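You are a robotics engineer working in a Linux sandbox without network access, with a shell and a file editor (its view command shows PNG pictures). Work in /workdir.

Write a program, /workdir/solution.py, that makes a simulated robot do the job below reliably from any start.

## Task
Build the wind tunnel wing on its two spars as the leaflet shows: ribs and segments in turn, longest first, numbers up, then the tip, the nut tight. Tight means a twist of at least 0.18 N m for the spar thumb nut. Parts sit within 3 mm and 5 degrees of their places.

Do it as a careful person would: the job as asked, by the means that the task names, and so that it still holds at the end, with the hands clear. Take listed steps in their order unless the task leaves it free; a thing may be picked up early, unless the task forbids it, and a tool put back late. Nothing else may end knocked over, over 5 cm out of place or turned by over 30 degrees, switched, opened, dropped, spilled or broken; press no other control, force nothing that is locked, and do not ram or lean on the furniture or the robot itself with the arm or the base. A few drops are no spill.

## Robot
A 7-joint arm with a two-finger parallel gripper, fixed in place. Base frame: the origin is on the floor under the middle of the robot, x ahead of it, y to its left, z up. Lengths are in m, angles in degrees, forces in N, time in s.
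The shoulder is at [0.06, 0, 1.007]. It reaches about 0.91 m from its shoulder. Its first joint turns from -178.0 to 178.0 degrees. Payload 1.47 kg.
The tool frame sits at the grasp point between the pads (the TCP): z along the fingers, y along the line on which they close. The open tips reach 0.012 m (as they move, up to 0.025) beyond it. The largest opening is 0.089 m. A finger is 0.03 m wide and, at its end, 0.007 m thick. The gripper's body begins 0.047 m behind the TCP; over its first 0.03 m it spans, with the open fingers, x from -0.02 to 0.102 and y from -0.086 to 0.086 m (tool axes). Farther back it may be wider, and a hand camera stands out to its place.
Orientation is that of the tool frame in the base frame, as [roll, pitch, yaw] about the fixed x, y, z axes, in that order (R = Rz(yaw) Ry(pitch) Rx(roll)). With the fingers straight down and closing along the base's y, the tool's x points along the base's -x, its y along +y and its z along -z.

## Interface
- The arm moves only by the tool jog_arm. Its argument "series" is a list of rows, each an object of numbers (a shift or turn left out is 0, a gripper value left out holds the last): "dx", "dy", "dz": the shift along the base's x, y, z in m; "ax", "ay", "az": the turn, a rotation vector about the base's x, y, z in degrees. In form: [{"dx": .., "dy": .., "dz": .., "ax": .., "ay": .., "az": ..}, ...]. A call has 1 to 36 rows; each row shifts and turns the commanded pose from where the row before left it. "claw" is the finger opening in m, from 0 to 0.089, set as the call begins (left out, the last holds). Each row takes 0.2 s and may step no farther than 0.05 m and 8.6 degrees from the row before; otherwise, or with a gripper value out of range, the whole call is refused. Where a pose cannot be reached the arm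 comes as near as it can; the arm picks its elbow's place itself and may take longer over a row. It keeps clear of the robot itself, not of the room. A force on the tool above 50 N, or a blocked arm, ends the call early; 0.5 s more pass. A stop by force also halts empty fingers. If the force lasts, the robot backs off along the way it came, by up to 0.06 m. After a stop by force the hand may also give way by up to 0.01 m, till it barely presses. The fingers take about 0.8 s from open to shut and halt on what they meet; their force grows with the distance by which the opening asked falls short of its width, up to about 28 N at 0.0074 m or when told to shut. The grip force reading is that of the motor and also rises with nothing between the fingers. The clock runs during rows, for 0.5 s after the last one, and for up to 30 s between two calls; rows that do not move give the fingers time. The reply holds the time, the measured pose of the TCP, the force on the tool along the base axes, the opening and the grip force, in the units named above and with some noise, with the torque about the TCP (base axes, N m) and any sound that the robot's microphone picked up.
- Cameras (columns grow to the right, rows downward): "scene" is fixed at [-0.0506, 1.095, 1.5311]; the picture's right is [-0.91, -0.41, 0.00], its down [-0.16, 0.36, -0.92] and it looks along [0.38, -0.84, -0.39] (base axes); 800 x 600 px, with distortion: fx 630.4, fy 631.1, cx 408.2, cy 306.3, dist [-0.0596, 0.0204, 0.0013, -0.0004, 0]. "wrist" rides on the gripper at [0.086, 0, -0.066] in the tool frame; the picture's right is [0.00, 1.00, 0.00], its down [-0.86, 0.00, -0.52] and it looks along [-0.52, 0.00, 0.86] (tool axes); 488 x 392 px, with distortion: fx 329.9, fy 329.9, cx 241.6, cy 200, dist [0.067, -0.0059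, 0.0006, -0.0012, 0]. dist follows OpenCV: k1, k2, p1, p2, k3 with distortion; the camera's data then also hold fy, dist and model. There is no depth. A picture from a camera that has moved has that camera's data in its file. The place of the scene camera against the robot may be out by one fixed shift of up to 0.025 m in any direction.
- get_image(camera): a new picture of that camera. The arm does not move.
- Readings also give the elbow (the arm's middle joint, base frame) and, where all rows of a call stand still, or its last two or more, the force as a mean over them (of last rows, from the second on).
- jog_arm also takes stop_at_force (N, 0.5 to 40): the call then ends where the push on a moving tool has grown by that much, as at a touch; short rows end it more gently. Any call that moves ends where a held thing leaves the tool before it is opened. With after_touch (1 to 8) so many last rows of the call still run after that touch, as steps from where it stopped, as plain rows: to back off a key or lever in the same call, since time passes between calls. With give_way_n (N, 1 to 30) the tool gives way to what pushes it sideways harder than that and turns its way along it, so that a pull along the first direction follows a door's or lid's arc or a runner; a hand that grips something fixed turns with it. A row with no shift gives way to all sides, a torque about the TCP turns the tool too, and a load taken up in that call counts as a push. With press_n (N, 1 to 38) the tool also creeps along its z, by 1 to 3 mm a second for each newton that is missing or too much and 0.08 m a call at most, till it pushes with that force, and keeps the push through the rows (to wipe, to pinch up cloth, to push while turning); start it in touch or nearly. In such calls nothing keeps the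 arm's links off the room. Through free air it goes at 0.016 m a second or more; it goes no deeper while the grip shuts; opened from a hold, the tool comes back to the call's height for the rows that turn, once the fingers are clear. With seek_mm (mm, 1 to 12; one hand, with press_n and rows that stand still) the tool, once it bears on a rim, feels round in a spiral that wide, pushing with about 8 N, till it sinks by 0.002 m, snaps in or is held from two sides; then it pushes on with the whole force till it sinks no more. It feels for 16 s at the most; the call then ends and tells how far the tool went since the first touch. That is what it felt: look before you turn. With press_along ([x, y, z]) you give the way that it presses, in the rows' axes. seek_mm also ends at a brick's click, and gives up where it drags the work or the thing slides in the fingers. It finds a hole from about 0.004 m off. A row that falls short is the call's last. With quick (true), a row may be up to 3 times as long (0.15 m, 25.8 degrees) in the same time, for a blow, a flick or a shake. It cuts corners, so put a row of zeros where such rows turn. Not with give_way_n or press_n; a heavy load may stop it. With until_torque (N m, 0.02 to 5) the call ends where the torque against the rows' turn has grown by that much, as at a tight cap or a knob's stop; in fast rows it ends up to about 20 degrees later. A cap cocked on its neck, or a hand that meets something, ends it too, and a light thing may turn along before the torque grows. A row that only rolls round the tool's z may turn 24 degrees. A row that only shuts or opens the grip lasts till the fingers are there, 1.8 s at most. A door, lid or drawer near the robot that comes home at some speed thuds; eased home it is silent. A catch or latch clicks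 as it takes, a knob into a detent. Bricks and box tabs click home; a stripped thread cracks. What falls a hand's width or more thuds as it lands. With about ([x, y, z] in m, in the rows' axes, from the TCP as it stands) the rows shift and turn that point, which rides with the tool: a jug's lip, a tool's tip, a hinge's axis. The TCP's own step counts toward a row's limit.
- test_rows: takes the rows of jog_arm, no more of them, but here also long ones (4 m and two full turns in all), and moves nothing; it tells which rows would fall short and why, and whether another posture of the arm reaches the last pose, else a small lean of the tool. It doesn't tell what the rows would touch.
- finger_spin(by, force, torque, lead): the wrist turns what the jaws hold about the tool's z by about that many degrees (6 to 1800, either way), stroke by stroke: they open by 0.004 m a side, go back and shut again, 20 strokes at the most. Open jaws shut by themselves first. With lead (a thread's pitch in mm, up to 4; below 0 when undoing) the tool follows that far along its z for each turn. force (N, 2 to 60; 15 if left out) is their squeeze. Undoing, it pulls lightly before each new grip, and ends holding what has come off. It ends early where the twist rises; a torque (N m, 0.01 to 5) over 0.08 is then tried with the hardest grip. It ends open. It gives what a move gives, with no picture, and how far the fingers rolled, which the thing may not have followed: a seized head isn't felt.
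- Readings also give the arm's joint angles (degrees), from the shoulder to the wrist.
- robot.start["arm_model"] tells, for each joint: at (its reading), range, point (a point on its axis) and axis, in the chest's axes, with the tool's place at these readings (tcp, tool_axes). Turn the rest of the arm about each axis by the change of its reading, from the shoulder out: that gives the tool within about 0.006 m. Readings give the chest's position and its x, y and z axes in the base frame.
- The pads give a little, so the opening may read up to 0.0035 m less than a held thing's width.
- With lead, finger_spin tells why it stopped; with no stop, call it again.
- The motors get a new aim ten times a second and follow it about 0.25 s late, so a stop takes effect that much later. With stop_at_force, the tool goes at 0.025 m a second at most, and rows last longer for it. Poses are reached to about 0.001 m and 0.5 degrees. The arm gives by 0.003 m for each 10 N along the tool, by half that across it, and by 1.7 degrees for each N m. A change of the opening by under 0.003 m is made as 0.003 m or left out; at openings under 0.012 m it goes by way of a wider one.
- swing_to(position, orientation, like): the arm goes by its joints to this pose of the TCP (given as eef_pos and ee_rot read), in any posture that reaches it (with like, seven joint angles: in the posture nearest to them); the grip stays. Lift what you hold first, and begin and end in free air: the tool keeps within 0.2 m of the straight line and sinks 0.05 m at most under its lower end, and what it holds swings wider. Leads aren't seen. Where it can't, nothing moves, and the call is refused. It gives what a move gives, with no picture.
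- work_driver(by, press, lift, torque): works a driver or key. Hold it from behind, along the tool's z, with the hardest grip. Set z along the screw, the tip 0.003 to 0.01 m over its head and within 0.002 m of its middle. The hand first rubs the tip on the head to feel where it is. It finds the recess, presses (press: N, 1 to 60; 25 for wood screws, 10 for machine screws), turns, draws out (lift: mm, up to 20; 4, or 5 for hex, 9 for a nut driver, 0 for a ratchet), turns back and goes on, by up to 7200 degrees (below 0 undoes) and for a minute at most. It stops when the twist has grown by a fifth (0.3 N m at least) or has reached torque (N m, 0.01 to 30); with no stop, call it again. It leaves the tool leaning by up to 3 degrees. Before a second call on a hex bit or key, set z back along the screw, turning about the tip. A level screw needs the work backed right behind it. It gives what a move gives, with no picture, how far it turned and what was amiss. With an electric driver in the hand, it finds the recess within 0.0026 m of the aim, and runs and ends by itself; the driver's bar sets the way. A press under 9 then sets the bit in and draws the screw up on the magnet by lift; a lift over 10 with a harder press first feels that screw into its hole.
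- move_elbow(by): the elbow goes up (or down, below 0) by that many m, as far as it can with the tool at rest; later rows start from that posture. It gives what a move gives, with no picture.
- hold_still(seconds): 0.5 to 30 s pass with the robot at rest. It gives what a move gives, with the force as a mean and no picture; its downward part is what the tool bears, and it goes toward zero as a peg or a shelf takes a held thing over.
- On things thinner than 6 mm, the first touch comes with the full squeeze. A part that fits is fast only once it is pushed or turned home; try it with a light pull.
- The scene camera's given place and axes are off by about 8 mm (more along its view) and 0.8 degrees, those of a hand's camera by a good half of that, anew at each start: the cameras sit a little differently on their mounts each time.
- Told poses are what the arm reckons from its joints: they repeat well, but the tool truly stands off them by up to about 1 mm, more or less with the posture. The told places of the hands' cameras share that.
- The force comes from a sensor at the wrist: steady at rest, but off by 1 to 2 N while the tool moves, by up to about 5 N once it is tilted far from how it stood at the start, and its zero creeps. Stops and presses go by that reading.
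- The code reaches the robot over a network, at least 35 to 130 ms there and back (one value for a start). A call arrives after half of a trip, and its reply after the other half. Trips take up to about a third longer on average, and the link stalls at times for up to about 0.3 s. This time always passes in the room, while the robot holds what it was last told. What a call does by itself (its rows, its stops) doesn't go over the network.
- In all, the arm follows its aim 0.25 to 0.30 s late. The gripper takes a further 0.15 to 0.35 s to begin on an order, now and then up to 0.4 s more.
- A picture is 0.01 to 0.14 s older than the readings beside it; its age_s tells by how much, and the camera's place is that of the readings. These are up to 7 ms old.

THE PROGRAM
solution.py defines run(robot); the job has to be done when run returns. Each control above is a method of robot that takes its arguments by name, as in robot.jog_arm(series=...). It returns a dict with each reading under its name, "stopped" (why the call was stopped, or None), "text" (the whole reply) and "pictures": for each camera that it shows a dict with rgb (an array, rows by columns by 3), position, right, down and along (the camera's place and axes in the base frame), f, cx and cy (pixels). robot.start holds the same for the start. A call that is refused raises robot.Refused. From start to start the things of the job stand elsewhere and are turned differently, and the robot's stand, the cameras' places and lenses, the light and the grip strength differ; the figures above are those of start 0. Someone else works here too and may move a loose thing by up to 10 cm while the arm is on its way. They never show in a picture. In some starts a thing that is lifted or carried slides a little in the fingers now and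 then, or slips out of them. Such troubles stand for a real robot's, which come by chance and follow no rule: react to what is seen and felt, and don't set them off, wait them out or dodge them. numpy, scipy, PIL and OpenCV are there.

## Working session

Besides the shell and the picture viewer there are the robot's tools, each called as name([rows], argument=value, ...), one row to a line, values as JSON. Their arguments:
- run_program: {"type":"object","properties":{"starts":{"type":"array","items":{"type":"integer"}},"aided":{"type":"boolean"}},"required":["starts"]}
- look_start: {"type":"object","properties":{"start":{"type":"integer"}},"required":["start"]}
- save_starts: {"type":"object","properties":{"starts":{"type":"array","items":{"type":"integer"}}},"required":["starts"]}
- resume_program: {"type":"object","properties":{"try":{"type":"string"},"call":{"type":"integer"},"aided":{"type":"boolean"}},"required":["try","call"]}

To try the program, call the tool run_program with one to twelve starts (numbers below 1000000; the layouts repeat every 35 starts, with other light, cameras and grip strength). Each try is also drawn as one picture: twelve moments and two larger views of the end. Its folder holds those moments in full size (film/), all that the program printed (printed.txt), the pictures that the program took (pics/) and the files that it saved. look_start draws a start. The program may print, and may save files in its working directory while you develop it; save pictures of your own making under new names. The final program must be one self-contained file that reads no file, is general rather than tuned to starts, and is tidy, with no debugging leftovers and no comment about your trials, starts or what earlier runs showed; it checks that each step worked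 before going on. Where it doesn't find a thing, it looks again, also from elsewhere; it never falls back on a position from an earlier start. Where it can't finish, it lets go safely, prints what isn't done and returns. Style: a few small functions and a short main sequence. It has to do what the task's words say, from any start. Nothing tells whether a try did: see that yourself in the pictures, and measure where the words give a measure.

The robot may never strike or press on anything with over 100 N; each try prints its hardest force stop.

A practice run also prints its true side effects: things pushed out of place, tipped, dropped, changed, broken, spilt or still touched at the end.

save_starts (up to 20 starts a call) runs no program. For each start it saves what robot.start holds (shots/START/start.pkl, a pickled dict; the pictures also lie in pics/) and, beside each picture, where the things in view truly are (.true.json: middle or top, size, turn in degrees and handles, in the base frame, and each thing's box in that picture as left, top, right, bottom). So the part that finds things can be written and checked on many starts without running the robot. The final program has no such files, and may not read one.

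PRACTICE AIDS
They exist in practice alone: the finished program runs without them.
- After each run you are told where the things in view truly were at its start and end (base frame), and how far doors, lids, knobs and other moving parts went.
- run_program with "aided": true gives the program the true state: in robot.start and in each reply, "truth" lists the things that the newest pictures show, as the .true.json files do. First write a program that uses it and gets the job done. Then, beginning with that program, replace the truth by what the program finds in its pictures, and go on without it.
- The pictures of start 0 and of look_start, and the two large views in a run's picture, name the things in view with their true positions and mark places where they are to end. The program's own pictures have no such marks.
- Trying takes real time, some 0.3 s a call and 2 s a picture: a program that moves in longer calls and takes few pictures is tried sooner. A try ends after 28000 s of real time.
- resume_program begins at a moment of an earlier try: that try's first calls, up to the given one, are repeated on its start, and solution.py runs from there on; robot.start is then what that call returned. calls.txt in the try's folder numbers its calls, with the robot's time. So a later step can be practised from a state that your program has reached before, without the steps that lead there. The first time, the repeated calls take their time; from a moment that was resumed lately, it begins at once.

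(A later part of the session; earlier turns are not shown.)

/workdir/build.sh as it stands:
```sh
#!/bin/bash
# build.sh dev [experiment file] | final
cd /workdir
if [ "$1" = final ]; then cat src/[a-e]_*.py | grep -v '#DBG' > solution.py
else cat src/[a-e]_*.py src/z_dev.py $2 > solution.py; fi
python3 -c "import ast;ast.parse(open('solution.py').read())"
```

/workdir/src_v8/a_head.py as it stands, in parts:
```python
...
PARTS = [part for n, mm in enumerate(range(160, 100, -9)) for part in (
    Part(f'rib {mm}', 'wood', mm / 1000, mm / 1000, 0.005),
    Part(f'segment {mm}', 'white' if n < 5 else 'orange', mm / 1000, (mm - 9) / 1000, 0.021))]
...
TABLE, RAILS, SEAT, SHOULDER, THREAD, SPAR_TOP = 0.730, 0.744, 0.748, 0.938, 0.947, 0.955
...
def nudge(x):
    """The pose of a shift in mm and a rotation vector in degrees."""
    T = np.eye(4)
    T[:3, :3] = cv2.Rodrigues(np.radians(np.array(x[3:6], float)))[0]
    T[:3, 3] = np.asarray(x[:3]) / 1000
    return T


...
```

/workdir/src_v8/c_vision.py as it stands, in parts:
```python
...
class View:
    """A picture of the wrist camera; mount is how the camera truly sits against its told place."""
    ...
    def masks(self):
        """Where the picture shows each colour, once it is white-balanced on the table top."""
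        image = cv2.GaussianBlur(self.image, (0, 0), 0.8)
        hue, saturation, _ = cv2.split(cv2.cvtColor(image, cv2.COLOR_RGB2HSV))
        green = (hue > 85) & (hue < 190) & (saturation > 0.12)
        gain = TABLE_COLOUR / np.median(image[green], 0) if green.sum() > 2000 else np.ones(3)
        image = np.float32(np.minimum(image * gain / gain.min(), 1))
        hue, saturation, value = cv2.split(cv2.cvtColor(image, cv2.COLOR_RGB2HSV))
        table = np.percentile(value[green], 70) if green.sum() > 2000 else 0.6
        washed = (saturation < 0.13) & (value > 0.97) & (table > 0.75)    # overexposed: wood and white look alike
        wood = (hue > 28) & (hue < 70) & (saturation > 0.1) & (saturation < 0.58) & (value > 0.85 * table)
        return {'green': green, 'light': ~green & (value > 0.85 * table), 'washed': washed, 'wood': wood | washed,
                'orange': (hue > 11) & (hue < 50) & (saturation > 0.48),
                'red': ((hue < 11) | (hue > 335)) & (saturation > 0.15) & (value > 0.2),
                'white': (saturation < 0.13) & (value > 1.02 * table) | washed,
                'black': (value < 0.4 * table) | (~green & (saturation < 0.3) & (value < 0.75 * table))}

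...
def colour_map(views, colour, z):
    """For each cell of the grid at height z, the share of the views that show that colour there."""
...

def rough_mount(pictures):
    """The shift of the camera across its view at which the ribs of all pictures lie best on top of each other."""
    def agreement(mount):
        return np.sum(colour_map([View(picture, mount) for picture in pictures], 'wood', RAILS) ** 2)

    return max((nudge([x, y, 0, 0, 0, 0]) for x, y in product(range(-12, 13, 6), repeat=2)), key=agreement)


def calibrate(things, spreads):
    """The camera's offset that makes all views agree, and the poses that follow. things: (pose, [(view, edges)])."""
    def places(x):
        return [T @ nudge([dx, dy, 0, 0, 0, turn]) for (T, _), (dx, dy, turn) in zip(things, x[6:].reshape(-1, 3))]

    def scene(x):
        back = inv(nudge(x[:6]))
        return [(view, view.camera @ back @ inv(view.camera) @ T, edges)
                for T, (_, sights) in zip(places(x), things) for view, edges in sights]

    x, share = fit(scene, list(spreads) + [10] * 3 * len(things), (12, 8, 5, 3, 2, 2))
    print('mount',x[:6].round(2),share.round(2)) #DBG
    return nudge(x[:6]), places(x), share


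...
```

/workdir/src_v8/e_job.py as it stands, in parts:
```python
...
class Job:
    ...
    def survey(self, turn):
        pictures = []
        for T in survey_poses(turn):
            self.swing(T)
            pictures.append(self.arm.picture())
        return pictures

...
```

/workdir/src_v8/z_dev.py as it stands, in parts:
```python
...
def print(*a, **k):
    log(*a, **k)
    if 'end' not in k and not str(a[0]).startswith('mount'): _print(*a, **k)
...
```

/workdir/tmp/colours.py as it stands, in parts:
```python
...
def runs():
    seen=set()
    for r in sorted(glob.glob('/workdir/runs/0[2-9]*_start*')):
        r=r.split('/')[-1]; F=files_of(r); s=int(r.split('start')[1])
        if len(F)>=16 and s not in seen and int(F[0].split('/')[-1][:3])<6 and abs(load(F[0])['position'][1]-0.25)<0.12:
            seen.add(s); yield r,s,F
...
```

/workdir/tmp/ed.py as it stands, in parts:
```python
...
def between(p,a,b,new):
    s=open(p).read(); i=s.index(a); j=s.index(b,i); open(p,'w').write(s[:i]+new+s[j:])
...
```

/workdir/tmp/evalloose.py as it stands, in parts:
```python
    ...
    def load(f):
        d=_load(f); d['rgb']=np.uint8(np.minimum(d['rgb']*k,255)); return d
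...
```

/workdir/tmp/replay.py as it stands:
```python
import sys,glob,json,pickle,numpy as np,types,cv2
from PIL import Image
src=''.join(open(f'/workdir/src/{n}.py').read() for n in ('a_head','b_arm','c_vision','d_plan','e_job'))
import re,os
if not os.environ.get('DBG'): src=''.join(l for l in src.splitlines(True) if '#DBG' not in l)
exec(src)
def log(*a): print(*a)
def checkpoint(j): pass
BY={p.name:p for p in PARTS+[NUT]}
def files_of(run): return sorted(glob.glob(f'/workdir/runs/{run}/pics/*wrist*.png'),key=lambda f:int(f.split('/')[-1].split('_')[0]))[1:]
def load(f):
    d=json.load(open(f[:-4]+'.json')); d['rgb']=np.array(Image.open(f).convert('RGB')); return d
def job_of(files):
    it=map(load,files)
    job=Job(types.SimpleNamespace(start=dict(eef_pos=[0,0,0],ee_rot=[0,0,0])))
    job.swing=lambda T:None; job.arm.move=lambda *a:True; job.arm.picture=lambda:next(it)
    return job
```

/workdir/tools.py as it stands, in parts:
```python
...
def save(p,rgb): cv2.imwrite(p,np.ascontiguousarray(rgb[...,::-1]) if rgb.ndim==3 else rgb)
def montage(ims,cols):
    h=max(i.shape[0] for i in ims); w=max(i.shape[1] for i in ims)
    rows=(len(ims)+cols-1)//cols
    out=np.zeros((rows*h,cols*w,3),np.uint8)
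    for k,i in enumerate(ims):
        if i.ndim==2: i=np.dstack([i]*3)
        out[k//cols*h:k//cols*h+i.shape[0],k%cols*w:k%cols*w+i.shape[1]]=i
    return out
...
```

```bash
cd /workdir; awk '{ if ($0 !~ /\[\]$/) print }' tmp/ev_all.txt; wc -l tmp/ev_all.txt; cat > tmp/d324b.py <<'EOF'
import sys,glob,cv2,json,numpy as np
sys.path.insert(0,'/workdir'); from tools import montage
run=sys.argv[1]
F=sorted(glob.glob(f'/workdir/runs/{run}/pics/*wrist*.png'),key=lambda f:int(f.split('/')[-1].split('_')[0]))
F=[f for f in F if json.load(open(f[:-4]+'.json'))['position'][2]<1.125][-int(sys.argv[2]):]
ims=[]
for f in F:
    im=cv2.resize(cv2.imread(f),None,fx=0.55,fy=0.55,interpolation=cv2.INTER_AREA); cv2.putText(im,f.split('/')[-1].split('_')[0],(5,20),0,0.6,(0,255,255),2); ims.append(im)
cv2.imwrite('/workdir/tmp/o.png',montage(ims,7))
EOF
python tmp/d324b.py 057_start324 21
```

```text
281 0.0 58 [0.93, 0.93, 0.78] [-4.5 -1.7  5.8] [ 0.6507 -0.1363] ['nut d2 a0 t5']
283 0.0 147 [0.94, 0.94, 0.8] [-4.5  2.7 -1.4] [ 0.6512 -0.0345] ['nut d1 a0 t5']
284 0.0 75 [0.94, 0.94, 0.81] [-1.8  1.   5.7] [ 0.6005 -0.1343] ['tip d1 a-0 t5']
285 0.0 62 [0.92, 0.92, 0.83] [-0.2  0.2  3.3] [0.7013 0.0649] ['tip d1 a-0 t3']
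287 0.0 11 [] [12.  0.  0.] None ['FAILED the ribs are not to be seen', 'rib 160 MISSING', 'segment 160 MISSING', 'rib 151 MISSING', 'segment 151 MISSING', 'rib 142 MISSING', 'segment 142 MISSING', 'rib 133 MISSING', 'segment 133 MISSING', 'rib 124 MISSING', 'segment 124 MISSING', 'rib 115 MISSING', 'segment 115 MISSING', 'rib 106 MISSING', 'segment 106 MISSING', 'tip MISSING', 'nut MISSING']
290 0.0 49 [0.9, 0.9, 0.78] [-2.  -4.1 -1.9] [ 0.7507 -0.0358] ['nut d2 a0 t6']
293 0.0 60 [0.82, 0.92, 0.8] [ 0.8  1.3 -8. ] [0.7512 0.0144] ['tip d1 a0 t1']
320 0.0 66 [0.93, 0.93, 0.87] [-1.2  6.7  1.6] [0.7009 0.0647] ['tip d1 a-0 t1']
325 0.0 49 [0.94, 0.94, 0.81] [-1.7 -1.2 -0.9] [ 0.7523 -0.0368] ['segment 133 d5 a0 t0']
47 tmp/ev_all.txt
```

View /workdir/tmp/o.png

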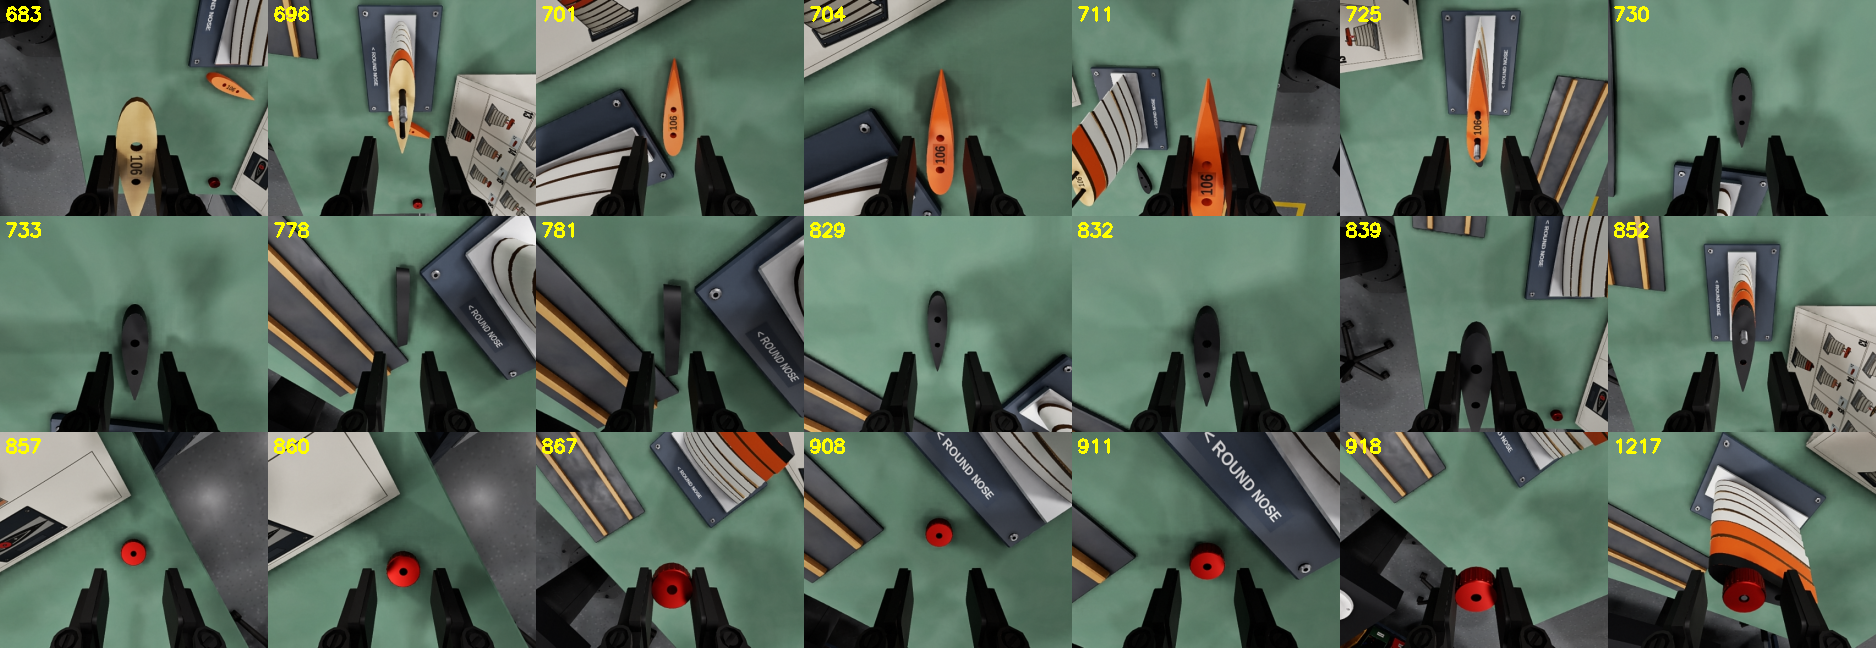

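```bash
cd /workdir; grep -m3 "mount" runs/042_start287/log.txt | cut -c1-220; cat > tmp/d287.py <<'EOF'
exec(open('/workdir/tmp/replay.py').read())
from itertools import product
sys.path.insert(0,'/workdir'); from tools import montage
F=files_of('042_start287'); P=[load(f) for f in F[:10]]
for y in range(-12,13,6): print([int(np.sum(colour_map([View(p,nudge([x,y,0,0,0,0])) for p in P],'wood',RAILS)**2)) for x in range(-12,13,6)])
ims=[]
for p in P[:3]+P[7:]:
    v=View(p); m=p['rgb'].copy(); m[v.masks['wood']]=(255,0,255); ims.append(cv2.resize(m,None,fx=0.6,fy=0.6))
M=[np.uint8(255*colour_map([View(p,nudge([x,0,0,0,0,0])) for p in P],'wood',RAILS).T[::-1,::-1]) for x in (0,12)]
A=montage(ims,6); B=montage(M,2); out=np.zeros((A.shape[0]+B.shape[0],A.shape[1],3),np.uint8); out[:A.shape[0]]=A; out[A.shape[0]:,:B.shape[1]]=B
Image.fromarray(out).save('/workdir/tmp/o.png')
EOF
python tmp/d287.py
```

```text
rib 151 0.9 [0]; rib 106 0.92 [0]; rib 133 0.92 [0]; rib 160 0.87 [0]; rib 124 0.9 [0]; rib 115 0.91 [0]; rib 142 0.86 [0]; mount [-0.06  0.38  9.32  0.09 -0.38 -0.18] 0.95
rib 160 0.97 [0]; rib 151 0.96 [0]; rib 133 0.97 [0]; rib 142 0.96 [0]; rib 124 0.97 [0]; rib 115 0.98 [0]; rib 106 0.95 [0]; mount [ 0.06 -0.02  0.01 -0.   -0.01 -0.  ] 0.95
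mount [-0.75 -0.67 -0.5   0.04  0.09  0.09] 0.88
[2569, 2648, 2768, 2851, 2984]
[2795, 2981, 3115, 3121, 3197]
[2710, 2987, 3185, 3243, 3342]
[2487, 2726, 2925, 3124, 3309]
[2412, 2565, 2726, 2943, 3184]
```

View /workdir/tmp/o.png

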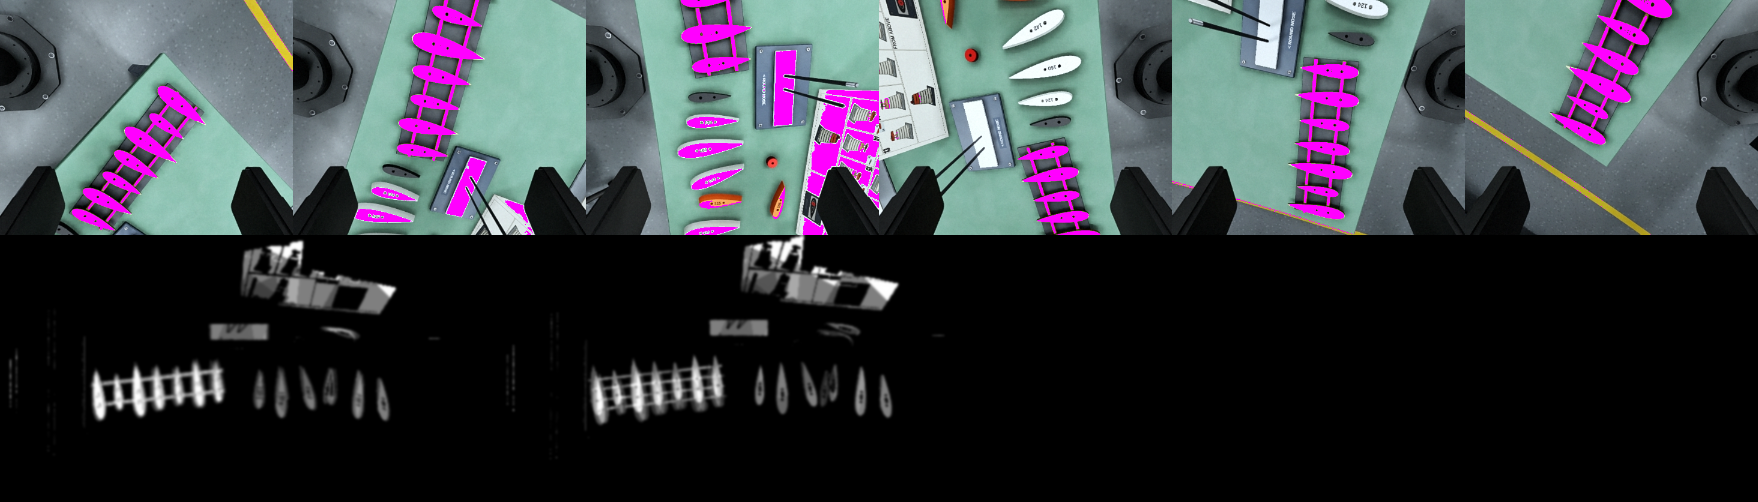

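```bash
cd /workdir; python - <<'EOF'
import sys; sys.path.insert(0,'tmp'); from ed import *
between(C,"def rough_mount(","def calibrate(",'''def rough_mount(pictures):
    """The camera's shift across its view at which the ribs coincide best in the two halves of a survey."""
    def agreement(mount):
        views, half = [View(picture, mount) for picture in pictures], len(pictures) // 2
        maps = [colour_map(arc, 'wood', RAILS + PARTS[0].height) for arc in (views[:half], views[half:])]
        return np.sum(np.prod([wood - cv2.GaussianBlur(wood, (0, 0), 5) for wood in maps], 0))

    return max((nudge([x, y, 0, 0, 0, 0]) for x, y in product(range(-12, 13, 6), repeat=2)), key=agreement)


''')
sub(C,"(value > 0.97) & (table > 0.75)","(value > 0.97) & (table > 0.8)")
EOF
cat > tmp/evalrough.py <<'EOF'
import os; os.environ['OMP_NUM_THREADS']=os.environ['OPENBLAS_NUM_THREADS']='1'
exec(open('/workdir/tmp/colours.py').read().split("if __name__")[0])
import multiprocessing as mp
cv2.setNumThreads(1)
def one(a):
    r,s,F=a; out=[]
    med=np.median([np.median((v:=View(load(f))).image[v.masks['green']][:,1]) for f in F[:10]])
    for target in (0,0.78,0.92):
        k=target/med if target else 1; P=[load(f) for f in F[:10]]
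        for d in P: d['rgb']=np.uint8(np.minimum(d['rgb']*k,255))
        out.append(tuple((rough_mount(P)[:2,3]*1000).round().astype(int).tolist()))
    return s,out
with mp.Pool(2) as pool:
    for s,o in pool.imap(one,[r for r in runs() if r[1]>=280]): print(s,*(o[:1] if len(set(o))==1 else o),end='; ',flush=True)
EOF
timeout 570 python tmp/evalrough.py
```

```text
280 (0, -6) (0, -6) (0, 0); 281 (-6, 0); 282 (-6, 0); 283 (-6, 0); 284 (-6, 0) (-12, 0) (-12, 0); 285 (0, 0); 286 (6, 0); 287 (0, 0) (0, 0) (-6, 0); 288 (6, 0); 289 (6, -6); 290 (-6, -6); 291 (0, 0); 292 (-6, 0); 293 (0, 0); 294 (0, 0); 295 (0, 0) (0, 6) (0, 6); 296 (0, -6); 297 (6, 0); 298 (0, -6) (6, -6) (6, -6); 299 (0, -6) (6, -6) (6, -6); 300 (0, 6); 301 (-6, 0) (0, 0) (0, 0); 302 (0, -6); 303 (6, 6) (6, 0) (6, 0); 304 (0, 0); 305 (0, -6); 306 (0, 0); 307 (-6, 0); 308 (-6, -6) (0, -6) (-6, -6); 309 (6, -6); 310 (6, 0); 311 (6, 0); 312 (6, 6); 313 (0, -6); 314 (0, -6) (0, -6) (6, -6); 315 (0, 6); 316 (-6, 0); 317 (0, 0); 318 (0, 0); 319 (0, -6); 320 (0, 12); 321 (6, 0); 322 (12, -6) (6, -6) (12, -6); 323 (0, 6); 324 (0, -6); 325 (0, -6); 326 (0, 0) (0, 0) (0, 6); 
```

```bash
cd /workdir; ./build.sh final; cp solution.py tmp/final_v9.py; rm -rf src_v9; cp -r src src_v9; awk 'length>120' solution.py; (python tmp/evalprep.py 0 > tmp/ev_all.txt 2>&1; python tmp/evalprep.py 0.78,0.86 280 284 287 289 294 299 303 309 > tmp/ev_bright.txt 2>&1) > /dev/null 2>&1 &
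```

```text
(no output)
```

run_program(starts=[327,328,329,330,331,332,333,334,335,336,337,338])

```text
start 327: the program ran to its end; ended at 1387 s after 793 calls; force stops 0; side effects: none; picture: runs/058_start327/film.png
truly, at the start (base frame, m): first wing rib middle [0.438, 0.282, 0.746], turned -3.0 degrees; first wing segment middle [0.476, -0.136, 0.74], turned 108.0 degrees; second wing rib middle [0.444, 0.4, 0.746], turned -3.0 degrees; second wing segment middle [0.428, -0.374, 0.741], turned 2.0 degrees; third wing rib middle [0.429, 0.106, 0.746], turned -3.0 degrees; third wing segment middle [0.431, -0.258, 0.74], turned -3.0 degrees; fourth wing rib middle [0.435, 0.223, 0.746], turned -3.0 degrees; fourth wing segment middle [0.438, -0.435, 0.74], turned -3.0 degrees; fifth wing rib middle [0.426, 0.047, 0.746], turned -3.0 degrees; fifth wing segment middle [0.62, 0.18, 0.74], turned 86.0 degrees; sixth wing rib middle [0.432, 0.164, 0.746], turned -3.0 degrees; sixth wing segment middle [0.421, -0.32, 0.74], turned -3.0 degrees; seventh wing rib middle [0.441, 0.341, 0.746], turned -3.0 degrees; seventh wing segment middle [0.575, -0.162, 0.74], turned 102.0 degrees; wing tip middle [0.447, -0.02, 0.736], turned 5.0 degrees; spar thumb nut middle [0.583, -0.274, 0.737], turned -15.0 degrees
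truly, at the end (base frame, m): first wing rib middle [0.602, -0.021, 0.75], turned -89.0 degrees; first wing segment middle [0.601, -0.02, 0.763], turned -90.0 degrees; second wing rib middle [0.601, -0.018, 0.776], turned -90.0 degrees; second wing segment middle [0.601, -0.018, 0.789], turned -90.0 degrees; third wing rib middle [0.601, -0.016, 0.802], turned -90.0 degrees; third wing segment middle [0.601, -0.016, 0.815], turned -90.0 degrees; fourth wing rib middle [0.601, -0.014, 0.828], turned -91.0 degrees; fourth wing segment middle [0.601, -0.014, 0.841], turned -90.0 degrees; fifth wing rib middle [0.6, -0.012, 0.854], turned -90.0 degrees; fifth wing segment middle [0.602, -0.012, 0.867], turned -89.0 degrees; sixth wing rib middle [0.601, -0.01, 0.88], turned -90.0 degrees; sixth wing segment middle [0.601, -0.01, 0.893], turned -90.0 degrees; seventh wing rib middle [0.601, -0.008, 0.906], turned -90.0 degrees; seventh wing segment middle [0.601, -0.007, 0.919], turned -90.0 degrees; wing tip middle [0.601, -0.006, 0.935], turned -90.0 degrees; spar thumb nut middle [0.601, 0.015, 0.948], turned 122.0 degrees

start 328: the program ran to its end; ended at 1649 s after 978 calls; force stops 0; side effects: none; picture: runs/058_start328/film.png
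truly, at the start (base frame, m): first wing rib middle [0.586, 0.279, 0.746], turned 0.0 degrees; first wing segment middle [0.627, -0.133, 0.74], turned 1.0 degrees; second wing rib middle [0.585, 0.397, 0.746], turned 0.0 degrees; second wing segment middle [0.581, -0.369, 0.741], turned 0.0 degrees; third wing rib middle [0.587, 0.102, 0.746], turned 0.0 degrees; third wing segment middle [0.688, -0.221, 0.74], turned 6.0 degrees; fourth wing rib middle [0.586, 0.22, 0.746], turned 0.0 degrees; fourth wing segment middle [0.623, -0.448, 0.74], turned 18.0 degrees; fifth wing rib middle [0.587, 0.043, 0.746], turned 0.0 degrees; fifth wing segment middle [0.54, -0.022, 0.741], turned -6.0 degrees; sixth wing rib middle [0.586, 0.161, 0.746], turned 0.0 degrees; sixth wing segment middle [0.54, -0.289, 0.74], turned -18.0 degrees; seventh wing rib middle [0.586, 0.338, 0.746], turned 0.0 degrees; seventh wing segment middle [0.716, -0.327, 0.74], turned -107.0 degrees; wing tip middle [0.492, 0.182, 0.736], turned 90.0 degrees; spar thumb nut middle [0.512, -0.162, 0.737], turned 133.0 degrees
truly, at the end (base frame, m): first wing rib middle [0.75, -0.02, 0.75], turned -91.0 degrees; first wing segment middle [0.75, -0.02, 0.763], turned -91.0 degrees; second wing rib middle [0.751, -0.018, 0.776], turned -91.0 degrees; second wing segment middle [0.751, -0.018, 0.789], turned -90.0 degrees; third wing rib middle [0.751, -0.016, 0.802], turned -91.0 degrees; third wing segment middle [0.751, -0.016, 0.815], turned -91.0 degrees; fourth wing rib middle [0.751, -0.014, 0.828], turned -91.0 degrees; fourth wing segment middle [0.75, -0.015, 0.841], turned -91.0 degrees; fifth wing rib middle [0.751, -0.012, 0.854], turned -90.0 degrees; fifth wing segment middle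 [0.751, -0.012, 0.867], turned -89.0 degrees; sixth wing rib middle [0.751, -0.01, 0.88], turned -89.0 degrees; sixth wing segment middle [0.752, -0.01, 0.893], turned -89.0 degrees; seventh wing rib middle [0.751, -0.007, 0.906], turned -90.0 degrees; seventh wing segment middle [0.751, -0.008, 0.919], turned -90.0 degrees; wing tip middle [0.75, -0.006, 0.935], turned -90.0 degrees; spar thumb nut middle [0.751, 0.015, 0.948], turned -148.0 degrees
segment 142: it did not get over the spars
segment 115: it was lost or held up on the way
segment 115: the grip did not hold

start 329: the program ran to its end; ended at 1611 s after 923 calls; force stops 0; side effects: none; picture: runs/058_start329/film.png
truly, at the start (base frame, m): first wing rib middle [0.574, 0.249, 0.746], turned 3.0 degrees; first wing segment middle [0.617, -0.153, 0.74], turned -175.0 degrees; second wing rib middle [0.568, 0.367, 0.746], turned 3.0 degrees; second wing segment middle [0.627, -0.371, 0.741], turned -1.0 degrees; third wing rib middle [0.582, 0.072, 0.746], turned 3.0 degrees; third wing segment middle [0.565, -0.239, 0.74], turned 10.0 degrees; fourth wing rib middle [0.577, 0.19, 0.746], turned 3.0 degrees; fourth wing segment middle [0.534, -0.439, 0.74], turned -18.0 degrees; fifth wing rib middle [0.585, 0.014, 0.746], turned 3.0 degrees; fifth wing segment middle [0.574, -0.089, 0.741], turned -8.0 degrees; sixth wing rib middle [0.579, 0.131, 0.746], turned 3.0 degrees; sixth wing segment middle [0.715, -0.269, 0.74], turned 149.0 degrees; seventh wing rib middle [0.571, 0.308, 0.746], turned 3.0 degrees; seventh wing segment middle [0.538, -0.319, 0.74], turned 7.0 degrees; wing tip middle [0.738, 0.151, 0.736], turned -53.0 degrees; spar thumb nut middle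 [0.759, -0.191, 0.737], turned -115.0 degrees
truly, at the end (base frame, m): first wing rib middle [0.751, -0.021, 0.75], turned -89.0 degrees; first wing segment middle [0.751, -0.021, 0.763], turned -90.0 degrees; second wing rib middle [0.751, -0.019, 0.776], turned -90.0 degrees; second wing segment middle [0.751, -0.019, 0.789], turned -90.0 degrees; third wing rib middle [0.751, -0.017, 0.802], turned -90.0 degrees; third wing segment middle [0.751, -0.017, 0.815], turned -90.0 degrees; fourth wing rib middle [0.751, -0.015, 0.828], turned -90.0 degrees; fourth wing segment middle [0.752, -0.015, 0.841], turned -89.0 degrees; fifth wing rib middle [0.752, -0.013, 0.854], turned -89.0 degrees; fifth wing segment middle [0.752, -0.012, 0.867], turned -89.0 degrees; sixth wing rib middle [0.751, -0.01, 0.88], turned -90.0 degrees; sixth wing segment middle [0.751, -0.01, 0.893], turned -90.0 degrees; seventh wing rib middle [0.751, -0.008, 0.906], turned -90.0 degrees; seventh wing segment middle [0.751, -0.008, 0.919], turned -90.0 degrees; wing tip middle [0.751, -0.006, 0.935], turned -90.0 degrees; spar thumb nut middle [0.751, 0.015, 0.948], turned -12.0 degrees
segment 106: it was lost or held up on the way
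segment 106: the grip did not hold

start 330: the program ran to its end; ended at 1647 s after 991 calls; force stops 0; side effects: none; picture: runs/058_start330/film.png
truly, at the start (base frame, m): first wing rib middle [0.509, 0.238, 0.746], turned 3.0 degrees; first wing segment middle [0.547, -0.242, 0.74], turned 179.0 degrees; second wing rib middle [0.503, 0.355, 0.746], turned 3.0 degrees; second wing segment middle [0.558, -0.421, 0.741], turned 0.0 degrees; third wing rib middle [0.519, 0.061, 0.746], turned 3.0 degrees; third wing segment middle [0.528, -0.295, 0.74], turned 1.0 degrees; fourth wing rib middle [0.513, 0.179, 0.746], turned 3.0 degrees; fourth wing segment middle [0.517, -0.489, 0.74], turned -12.0 degrees; fifth wing rib middle [0.522, 0.002, 0.746], turned 3.0 degrees; fifth wing segment middle [0.504, -0.135, 0.74], turned -159.0 degrees; sixth wing rib middle [0.516, 0.12, 0.746], turned 3.0 degrees; sixth wing segment middle [0.492, -0.36, 0.74], turned 3.0 degrees; seventh wing rib middle [0.506, 0.297, 0.746], turned 3.0 degrees; seventh wing segment middle [0.64, -0.364, 0.74], turned -8.0 degrees; wing tip middle [0.699, 0.067, 0.736], turned 157.0 degrees; spar thumb nut middle [0.717, -0.231, 0.737], turned -130.0 degrees
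truly, at the end (base frame, m): first wing rib middle [0.7, -0.07, 0.75], turned -92.0 degrees; first wing segment middle [0.7, -0.07, 0.763], turned -92.0 degrees; second wing rib middle [0.701, -0.068, 0.776], turned -92.0 degrees; second wing segment middle [0.701, -0.068, 0.789], turned -90.0 degrees; third wing rib middle [0.701, -0.066, 0.802], turned -90.0 degrees; third wing segment middle [0.701, -0.066, 0.815], turned -91.0 degrees; fourth wing rib middle [0.701, -0.064, 0.828], turned -91.0 degrees; fourth wing segment middle [0.701, -0.064, 0.841], turned -91.0 degrees; fifth wing rib middle [0.701, -0.062, 0.854], turned -90.0 degrees; fifth wing segment middle [0.701, -0.062, 0.867], turned -92.0 degrees; sixth wing rib middle [0.701, -0.06, 0.88], turned -88.0 degrees; sixth wing segment middle [0.701, -0.06, 0.893], turned -90.0 degrees; seventh wing rib middle [0.702, -0.057, 0.906], turned -90.0 degrees; seventh wing segment middle [0.701, -0.058, 0.919], turned -88.0 degrees; wing tip middle [0.701, -0.056, 0.935], turned -89.0 degrees; spar thumb nut middle [0.701, -0.035, 0.948], turned -151.0 degrees
segment 124: it was lost or held up on the way

start 331: the program ran to its end; ended at 1550 s after 899 calls; force stops 0; side effects: none; picture: runs/058_start331/film.png
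truly, at the start (base frame, m): first wing rib middle [0.591, 0.227, 0.746], turned -3.0 degrees; first wing segment middle [0.564, -0.181, 0.74], turned 4.0 degrees; second wing rib middle [0.597, 0.345, 0.746], turned -3.0 degrees; second wing segment middle [0.581, -0.419, 0.741], turned 0.0 degrees; third wing rib middle [0.582, 0.051, 0.746], turned -3.0 degrees; third wing segment middle [0.567, -0.247, 0.74], turned 175.0 degrees; fourth wing rib middle [0.588, 0.168, 0.746], turned -3.0 degrees; fourth wing segment middle [0.649, -0.508, 0.74], turned 148.0 degrees; fifth wing rib middle [0.579, -0.008, 0.746], turned -3.0 degrees; fifth wing segment middle [0.598, -0.112, 0.74], turned 14.0 degrees; sixth wing rib middle [0.585, 0.109, 0.746], turned -3.0 degrees; sixth wing segment middle [0.592, -0.317, 0.74], turned -6.0 degrees; seventh wing rib middle [0.594, 0.286, 0.746], turned -3.0 degrees; seventh wing segment middle [0.724, -0.354, 0.74], turned -150.0 degrees; wing tip middle [0.727, 0.057, 0.736], turned -21.0 degrees; spar thumb nut middle [0.716, -0.269, 0.737], turned 127.0 degrees
truly, at the end (base frame, m): first wing rib middle [0.751, -0.07, 0.75], turned -90.0 degrees; first wing segment middle [0.751, -0.07, 0.763], turned -91.0 degrees; second wing rib middle [0.75, -0.068, 0.776], turned -91.0 degrees; second wing segment middle [0.751, -0.068, 0.789], turned -91.0 degrees; third wing rib middle [0.751, -0.066, 0.802], turned -91.0 degrees; third wing segment middle [0.751, -0.066, 0.815], turned -90.0 degrees; fourth wing rib middle [0.751, -0.064, 0.828], turned -90.0 degrees; fourth wing segment middle [0.751, -0.064, 0.841], turned -92.0 degrees; fifth wing rib middle [0.752, -0.062, 0.854], turned -90.0 degrees; fifth wing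 segment middle [0.751, -0.062, 0.867], turned -90.0 degrees; sixth wing rib middle [0.751, -0.06, 0.88], turned -90.0 degrees; sixth wing segment middle [0.751, -0.059, 0.893], turned -89.0 degrees; seventh wing rib middle [0.751, -0.058, 0.906], turned -90.0 degrees; seventh wing segment middle [0.751, -0.058, 0.919], turned -90.0 degrees; wing tip middle [0.751, -0.056, 0.935], turned -90.0 degrees; spar thumb nut middle [0.751, -0.035, 0.948], turned -150.0 degrees
segment 160: it was lost or held up on the way
segment 115: it is no longer where it was

start 332: the program ran to its end; ended at 1626 s after 884 calls; force stops 0; side effects: none; picture: runs/058_start332/film.png
truly, at the start (base frame, m): first wing rib middle [0.467, 0.194, 0.746], turned 2.0 degrees; first wing segment middle [0.591, -0.255, 0.74], turned 8.0 degrees; second wing rib middle [0.464, 0.312, 0.746], turned 2.0 degrees; second wing segment middle [0.465, -0.471, 0.741], turned 1.0 degrees; third wing rib middle [0.472, 0.017, 0.746], turned 2.0 degrees; third wing segment middle [0.601, -0.345, 0.74], turned -178.0 degrees; fourth wing rib middle [0.469, 0.135, 0.746], turned 2.0 degrees; fourth wing segment middle [0.518, -0.539, 0.74], turned 8.0 degrees; fifth wing rib middle [0.474, -0.042, 0.746], turned 2.0 degrees; fifth wing segment middle [0.5, -0.18, 0.741], turned 11.0 degrees; sixth wing rib middle [0.47, 0.076, 0.746], turned 2.0 degrees; sixth wing segment middle [0.631, -0.452, 0.74], turned 147.0 degrees; seventh wing rib middle [0.465, 0.253, 0.746], turned 2.0 degrees; seventh wing segment middle [0.473, -0.304, 0.74], turned 94.0 degrees; wing tip middle [0.445, -0.11, 0.736], turned -3.0 degrees; spar thumb nut middle [0.565, -0.118, 0.737],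 turned -155.0 degrees
truly, at the end (base frame, m): first wing rib middle [0.651, -0.12, 0.75], turned -90.0 degrees; first wing segment middle [0.651, -0.12, 0.763], turned -91.0 degrees; second wing rib middle [0.651, -0.118, 0.776], turned -91.0 degrees; second wing segment middle [0.65, -0.119, 0.789], turned -90.0 degrees; third wing rib middle [0.651, -0.117, 0.802], turned -90.0 degrees; third wing segment middle [0.651, -0.117, 0.815], turned -90.0 degrees; fourth wing rib middle [0.651, -0.115, 0.828], turned -90.0 degrees; fourth wing segment middle [0.651, -0.114, 0.841], turned -90.0 degrees; fifth wing rib middle [0.651, -0.112, 0.854], turned -90.0 degrees; fifth wing segment middle [0.651, -0.112, 0.867], turned -90.0 degrees; sixth wing rib middle [0.651, -0.11, 0.88], turned -88.0 degrees; sixth wing segment middle [0.651, -0.111, 0.893], turned -90.0 degrees; seventh wing rib middle [0.651, -0.108, 0.906], turned -91.0 degrees; seventh wing segment middle [0.651, -0.108, 0.919], turned -90.0 degrees; wing tip middle [0.651, -0.105, 0.935], turned -91.0 degrees; spar thumb nut middle [0.651, -0.085, 0.948], turned -97.0 degrees
segment 106: it is no longer where it was

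start 333: the program ran to its end; ended at 1434 s after 817 calls; force stops 0; side effects: none; picture: runs/058_start333/film.png
truly, at the start (base frame, m): first wing rib middle [0.538, 0.189, 0.746], turned -3.0 degrees; first wing segment middle [0.542, -0.185, 0.74], turned 1.0 degrees; second wing rib middle [0.545, 0.306, 0.746], turned -3.0 degrees; second wing segment middle [0.531, -0.419, 0.741], turned 0.0 degrees; third wing rib middle [0.528, 0.012, 0.746], turned -3.0 degrees; third wing segment middle [0.526, -0.307, 0.74], turned -4.0 degrees; fourth wing rib middle [0.535, 0.13, 0.746], turned -3.0 degrees; fourth wing segment middle [0.53, -0.514, 0.74], turned -26.0 degrees; fifth wing rib middle [0.525, -0.047, 0.746], turned -3.0 degrees; fifth wing segment middle [0.573, -0.112, 0.741], turned 7.0 degrees; sixth wing rib middle [0.532, 0.071, 0.746], turned -3.0 degrees; sixth wing segment middle [0.589, -0.358, 0.74], turned -179.0 degrees; seventh wing rib middle [0.542, 0.248, 0.746], turned -3.0 degrees; seventh wing segment middle [0.585, -0.243, 0.74], turned -10.0 degrees; wing tip middle [0.701, -0.224, 0.736], turned 107.0 degrees; spar thumb nut middle [0.716, -0.348, 0.737], turned -50.0 degrees
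truly, at the end (base frame, m): first wing rib middle [0.701, -0.071, 0.75], turned -90.0 degrees; first wing segment middle [0.701, -0.07, 0.763], turned -90.0 degrees; second wing rib middle [0.701, -0.069, 0.776], turned -90.0 degrees; second wing segment middle [0.701, -0.068, 0.789], turned -90.0 degrees; third wing rib middle [0.701, -0.066, 0.802], turned -89.0 degrees; third wing segment middle [0.701, -0.066, 0.815], turned -90.0 degrees; fourth wing rib middle [0.701, -0.064, 0.828], turned -90.0 degrees; fourth wing segment middle [0.7, -0.065, 0.841], turned -90.0 degrees; fifth wing rib middle [0.7, -0.062, 0.854], turned -90.0 degrees; fifth wing segment middle [0.701, -0.063, 0.867], turned -90.0 degrees; sixth wing rib middle [0.701, -0.061, 0.88], turned -90.0 degrees; sixth wing segment middle [0.701, -0.06, 0.893], turned -90.0 degrees; seventh wing rib middle [0.701, -0.058, 0.906], turned -90.0 degrees; seventh wing segment middle [0.701, -0.058, 0.919], turned -90.0 degrees; wing tip middle [0.701, -0.056, 0.935], turned -90.0 degrees; spar thumb nut middle [0.701, -0.035, 0.948], turned 73.0 degrees

start 334: the program ran to its end; ended at 1555 s after 863 calls; force stops 0; side effects: none; picture: runs/058_start334/film.png
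truly, at the start (base frame, m): first wing rib middle [0.515, 0.292, 0.746], turned -1.0 degrees; first wing segment middle [0.729, -0.311, 0.74], turned -103.0 degrees; second wing rib middle [0.517, 0.41, 0.746], turned -1.0 degrees; second wing segment middle [0.513, -0.346, 0.741], turned -5.0 degrees; third wing rib middle [0.512, 0.115, 0.746], turned -1.0 degrees; third wing segment middle [0.441, -0.109, 0.74], turned 94.0 degrees; fourth wing rib middle [0.514, 0.233, 0.746], turned -1.0 degrees; fourth wing segment middle [0.507, -0.438, 0.74], turned 14.0 degrees; fifth wing rib middle [0.511, 0.056, 0.746], turned -1.0 degrees; fifth wing segment middle [0.543, -0.102, 0.74], turned 154.0 degrees; sixth wing rib middle [0.513, 0.174, 0.746], turned -1.0 degrees; sixth wing segment middle [0.483, -0.281, 0.74], turned 169.0 degrees; seventh wing rib middle [0.516, 0.351, 0.746], turned -1.0 degrees; seventh wing segment middle [0.71, -0.174, 0.74], turned -23.0 degrees; wing tip middle [0.557, -0.011, 0.736], turned -6.0 degrees; spar thumb nut middle [0.513, -0.215, 0.737], turned 15.0 degrees
truly, at the end (base frame, m): first wing rib middle [0.701, -0.02, 0.75], turned -90.0 degrees; first wing segment middle [0.701, -0.02, 0.763], turned -90.0 degrees; second wing rib middle [0.701, -0.019, 0.776], turned -90.0 degrees; second wing segment middle [0.701, -0.019, 0.789], turned -90.0 degrees; third wing rib middle [0.701, -0.017, 0.802], turned -90.0 degrees; third wing segment middle [0.7, -0.016, 0.815], turned -90.0 degrees; fourth wing rib middle [0.701, -0.014, 0.828], turned -90.0 degrees; fourth wing segment middle [0.701, -0.014, 0.841], turned -92.0 degrees; fifth wing rib middle [0.701, -0.012, 0.854], turned -92.0 degrees; fifth wing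 segment middle [0.7, -0.012, 0.867], turned -91.0 degrees; sixth wing rib middle [0.701, -0.01, 0.88], turned -90.0 degrees; sixth wing segment middle [0.701, -0.01, 0.893], turned -90.0 degrees; seventh wing rib middle [0.701, -0.008, 0.906], turned -90.0 degrees; seventh wing segment middle [0.701, -0.008, 0.919], turned -90.0 degrees; wing tip middle [0.701, -0.006, 0.935], turned -90.0 degrees; spar thumb nut middle [0.701, 0.015, 0.948], turned 77.0 degrees
segment 142: it is no longer where it was

start 335: the program ran to its end; ended at 1577 s after 917 calls; force stops 0; side effects: none; picture: runs/058_start335/film.png
truly, at the start (base frame, m): first wing rib middle [0.49, 0.235, 0.746], turned 2.0 degrees; first wing segment middle [0.569, -0.227, 0.74], turned 0.0 degrees; second wing rib middle [0.486, 0.353, 0.746], turned 2.0 degrees; second wing segment middle [0.507, -0.407, 0.741], turned -1.0 degrees; third wing rib middle [0.495, 0.058, 0.746], turned 2.0 degrees; third wing segment middle [0.524, -0.3, 0.74], turned 4.0 degrees; fourth wing rib middle [0.492, 0.176, 0.746], turned 2.0 degrees; fourth wing segment middle [0.484, -0.487, 0.74], turned 18.0 degrees; fifth wing rib middle [0.497, -0.001, 0.746], turned 2.0 degrees; fifth wing segment middle [0.463, -0.126, 0.74], turned -162.0 degrees; sixth wing rib middle [0.493, 0.117, 0.746], turned 2.0 degrees; sixth wing segment middle [0.483, -0.356, 0.74], turned -1.0 degrees; seventh wing rib middle [0.488, 0.294, 0.746], turned 2.0 degrees; seventh wing segment middle [0.567, -0.119, 0.74], turned 86.0 degrees; wing tip middle [0.676, -0.311, 0.736], turned -24.0 degrees; spar thumb nut middle [0.385, -0.292, 0.737], turned 141.0 degrees
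truly, at the end (base frame, m): first wing rib middle [0.65, -0.07, 0.75], turned -90.0 degrees; first wing segment middle [0.651, -0.07, 0.763], turned -90.0 degrees; second wing rib middle [0.652, -0.068, 0.776], turned -90.0 degrees; second wing segment middle [0.651, -0.068, 0.789], turned -91.0 degrees; third wing rib middle [0.651, -0.066, 0.802], turned -89.0 degrees; third wing segment middle [0.651, -0.066, 0.815], turned -89.0 degrees; fourth wing rib middle [0.651, -0.064, 0.828], turned -89.0 degrees; fourth wing segment middle [0.651, -0.064, 0.841], turned -89.0 degrees; fifth wing rib middle [0.652, -0.062, 0.854], turned -89.0 degrees; fifth wing segment middle [0.651, -0.062, 0.867], turned -89.0 degrees; sixth wing rib middle [0.651, -0.059, 0.88], turned -89.0 degrees; sixth wing segment middle [0.651, -0.06, 0.893], turned -90.0 degrees; seventh wing rib middle [0.651, -0.058, 0.906], turned -90.0 degrees; seventh wing segment middle [0.651, -0.058, 0.919], turned -91.0 degrees; wing tip middle [0.651, -0.056, 0.935], turned -90.0 degrees; spar thumb nut middle [0.651, -0.035, 0.948], turned -125.0 degrees
rib 106: it was lost or held up on the way
rib 106: no grip reaches it
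rib 106: it was lost or held up on the way

start 336: the program ran to its end; ended at 1331 s after 774 calls; force stops 0; side effects: none; picture: runs/058_start336/film.png
truly, at the start (base frame, m): first wing rib middle [0.531, 0.23, 0.746], turned 0.0 degrees; first wing segment middle [0.543, -0.193, 0.74], turned -9.0 degrees; second wing rib middle [0.531, 0.348, 0.746], turned 0.0 degrees; second wing segment middle [0.604, -0.398, 0.741], turned 4.0 degrees; third wing rib middle [0.531, 0.053, 0.746], turned 0.0 degrees; third wing segment middle [0.702, -0.281, 0.74], turned 46.0 degrees; fourth wing rib middle [0.531, 0.171, 0.746], turned 0.0 degrees; fourth wing segment middle [0.623, -0.485, 0.74], turned -12.0 degrees; fifth wing rib middle [0.531, -0.006, 0.746], turned 0.0 degrees; fifth wing segment middle [0.549, -0.071, 0.741], turned -9.0 degrees; sixth wing rib middle [0.531, 0.112, 0.746], turned 0.0 degrees; sixth wing segment middle [0.56, -0.311, 0.74], turned 0.0 degrees; seventh wing rib middle [0.531, 0.289, 0.746], turned 0.0 degrees; seventh wing segment middle [0.526, -0.259, 0.74], turned 174.0 degrees; wing tip middle [0.715, 0.275, 0.736], turned 87.0 degrees; spar thumb nut middle [0.435, -0.088, 0.737], turned -128.0 degrees
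truly, at the end (base frame, m): first wing rib middle [0.7, -0.071, 0.75], turned -91.0 degrees; first wing segment middle [0.701, -0.07, 0.763], turned -90.0 degrees; second wing rib middle [0.701, -0.068, 0.776], turned -90.0 degrees; second wing segment middle [0.701, -0.068, 0.789], turned -90.0 degrees; third wing rib middle [0.701, -0.066, 0.802], turned -90.0 degrees; third wing segment middle [0.701, -0.066, 0.815], turned -90.0 degrees; fourth wing rib middle [0.701, -0.064, 0.828], turned -90.0 degrees; fourth wing segment middle [0.701, -0.064, 0.841], turned -90.0 degrees; fifth wing rib middle [0.701, -0.062, 0.854], turned -90.0 degrees; fifth wing segment middle [0.701, -0.063, 0.867], turned -91.0 degrees; sixth wing rib middle [0.701, -0.061, 0.88], turned -90.0 degrees; sixth wing segment middle [0.701, -0.061, 0.893], turned -90.0 degrees; seventh wing rib middle [0.702, -0.058, 0.906], turned -90.0 degrees; seventh wing segment middle [0.701, -0.058, 0.919], turned -90.0 degrees; wing tip middle [0.701, -0.056, 0.935], turned -90.0 degrees; spar thumb nut middle [0.701, -0.035, 0.948], turned -63.0 degrees

start 337: the program ran to its end; ended at 1664 s after 981 calls; force stops 0; side effects: none; picture: runs/058_start337/film.png
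truly, at the start (base frame, m): first wing rib middle [0.605, 0.289, 0.746], turned 3.0 degrees; first wing segment middle [0.556, -0.129, 0.74], turned 1.0 degrees; second wing rib middle [0.599, 0.407, 0.746], turned 3.0 degrees; second wing segment middle [0.727, -0.37, 0.741], turned -94.0 degrees; third wing rib middle [0.614, 0.112, 0.746], turned 3.0 degrees; fourth wing rib middle [0.608, 0.23, 0.746], turned 3.0 degrees; fourth wing segment middle [0.731, -0.146, 0.74], turned -15.0 degrees; fifth wing rib middle [0.617, 0.053, 0.746], turned 3.0 degrees; fifth wing segment middle [0.604, -0.073, 0.741], turned 6.0 degrees; sixth wing rib middle [0.611, 0.171, 0.746], turned 3.0 degrees; seventh wing rib middle [0.602, 0.348, 0.746], turned 3.0 degrees; seventh wing segment middle [0.586, -0.213, 0.74], turned -28.0 degrees; wing tip middle [0.588, -0.005, 0.736], turned -2.0 degrees; spar thumb nut middle [0.658, -0.296, 0.737], turned 5.0 degrees
truly, at the end (base frame, m): first wing rib middle [0.751, -0.021, 0.75], turned -89.0 degrees; first wing segment middle [0.751, -0.02, 0.763], turned -90.0 degrees; second wing rib middle [0.751, -0.018, 0.776], turned -90.0 degrees; second wing segment middle [0.752, -0.018, 0.789], turned -90.0 degrees; third wing rib middle [0.751, -0.016, 0.802], turned -90.0 degrees; third wing segment middle [0.751, -0.016, 0.815], turned -90.0 degrees; fourth wing rib middle [0.752, -0.015, 0.828], turned -89.0 degrees; fourth wing segment middle [0.751, -0.014, 0.841], turned -89.0 degrees; fifth wing rib middle [0.751, -0.012, 0.854], turned -89.0 degrees; fifth wing segment middle [0.751, -0.013, 0.867], turned -91.0 degrees; sixth wing rib middle [0.751, -0.011, 0.88], turned -91.0 degrees; sixth wing segment middle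 [0.751, -0.01, 0.893], turned -90.0 degrees; seventh wing rib middle [0.751, -0.008, 0.906], turned -90.0 degrees; seventh wing segment middle [0.751, -0.008, 0.919], turned -90.0 degrees; wing tip middle [0.751, -0.006, 0.935], turned -90.0 degrees; spar thumb nut middle [0.751, 0.015, 0.948], turned 79.0 degrees
segment 124: the grip did not hold
segment 106: it was lost or held up on the way
tip: it is no longer where it was

start 338: the program ran to its end; ended at 1356 s after 768 calls; force stops 0; side effects: none; picture: runs/058_start338/film.png
truly, at the start (base frame, m): first wing rib middle [0.522, 0.292, 0.746], turned -1.0 degrees; first wing segment middle [0.714, -0.282, 0.74], turned -72.0 degrees; second wing rib middle [0.523, 0.41, 0.746], turned -1.0 degrees; second wing segment middle [0.575, -0.323, 0.741], turned 6.0 degrees; third wing rib middle [0.52, 0.115, 0.746], turned -1.0 degrees; third wing segment middle [0.538, -0.253, 0.74], turned 178.0 degrees; fourth wing rib middle [0.521, 0.233, 0.746], turned -1.0 degrees; fourth wing segment middle [0.532, -0.441, 0.74], turned -3.0 degrees; fifth wing rib middle [0.52, 0.056, 0.746], turned -1.0 degrees; fifth wing segment middle [0.521, -0.06, 0.74], turned -10.0 degrees; sixth wing rib middle [0.521, 0.174, 0.746], turned -1.0 degrees; sixth wing segment middle [0.622, -0.148, 0.74], turned -21.0 degrees; seventh wing rib middle [0.523, 0.351, 0.746], turned -1.0 degrees; seventh wing segment middle [0.484, -0.16, 0.74], turned 106.0 degrees; wing tip middle [0.732, 0.209, 0.736], turned 97.0 degrees; spar thumb nut middle [0.466, -0.368, 0.737], turned 166.0 degrees
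truly, at the end (base frame, m): first wing rib middle [0.7, -0.02, 0.75], turned -92.0 degrees; first wing segment middle [0.7, -0.02, 0.763], turned -92.0 degrees; second wing rib middle [0.701, -0.018, 0.776], turned -89.0 degrees; second wing segment middle [0.701, -0.019, 0.789], turned -90.0 degrees; third wing rib middle [0.701, -0.017, 0.802], turned -91.0 degrees; third wing segment middle [0.701, -0.016, 0.815], turned -90.0 degrees; fourth wing rib middle [0.701, -0.014, 0.828], turned -90.0 degrees; fourth wing segment middle [0.701, -0.015, 0.841], turned -91.0 degrees; fifth wing rib middle [0.701, -0.013, 0.854], turned -91.0 degrees; fifth wing segment middle [0.701, -0.013, 0.867], turned -91.0 degrees; sixth wing rib middle [0.701, -0.01, 0.88], turned -89.0 degrees; sixth wing segment middle [0.701, -0.011, 0.893], turned -90.0 degrees; seventh wing rib middle [0.701, -0.008, 0.906], turned -90.0 degrees; seventh wing segment middle [0.701, -0.009, 0.919], turned -90.0 degrees; wing tip middle [0.701, -0.006, 0.935], turned -90.0 degrees; spar thumb nut middle [0.701, 0.015, 0.948], turned -103.0 degrees
```

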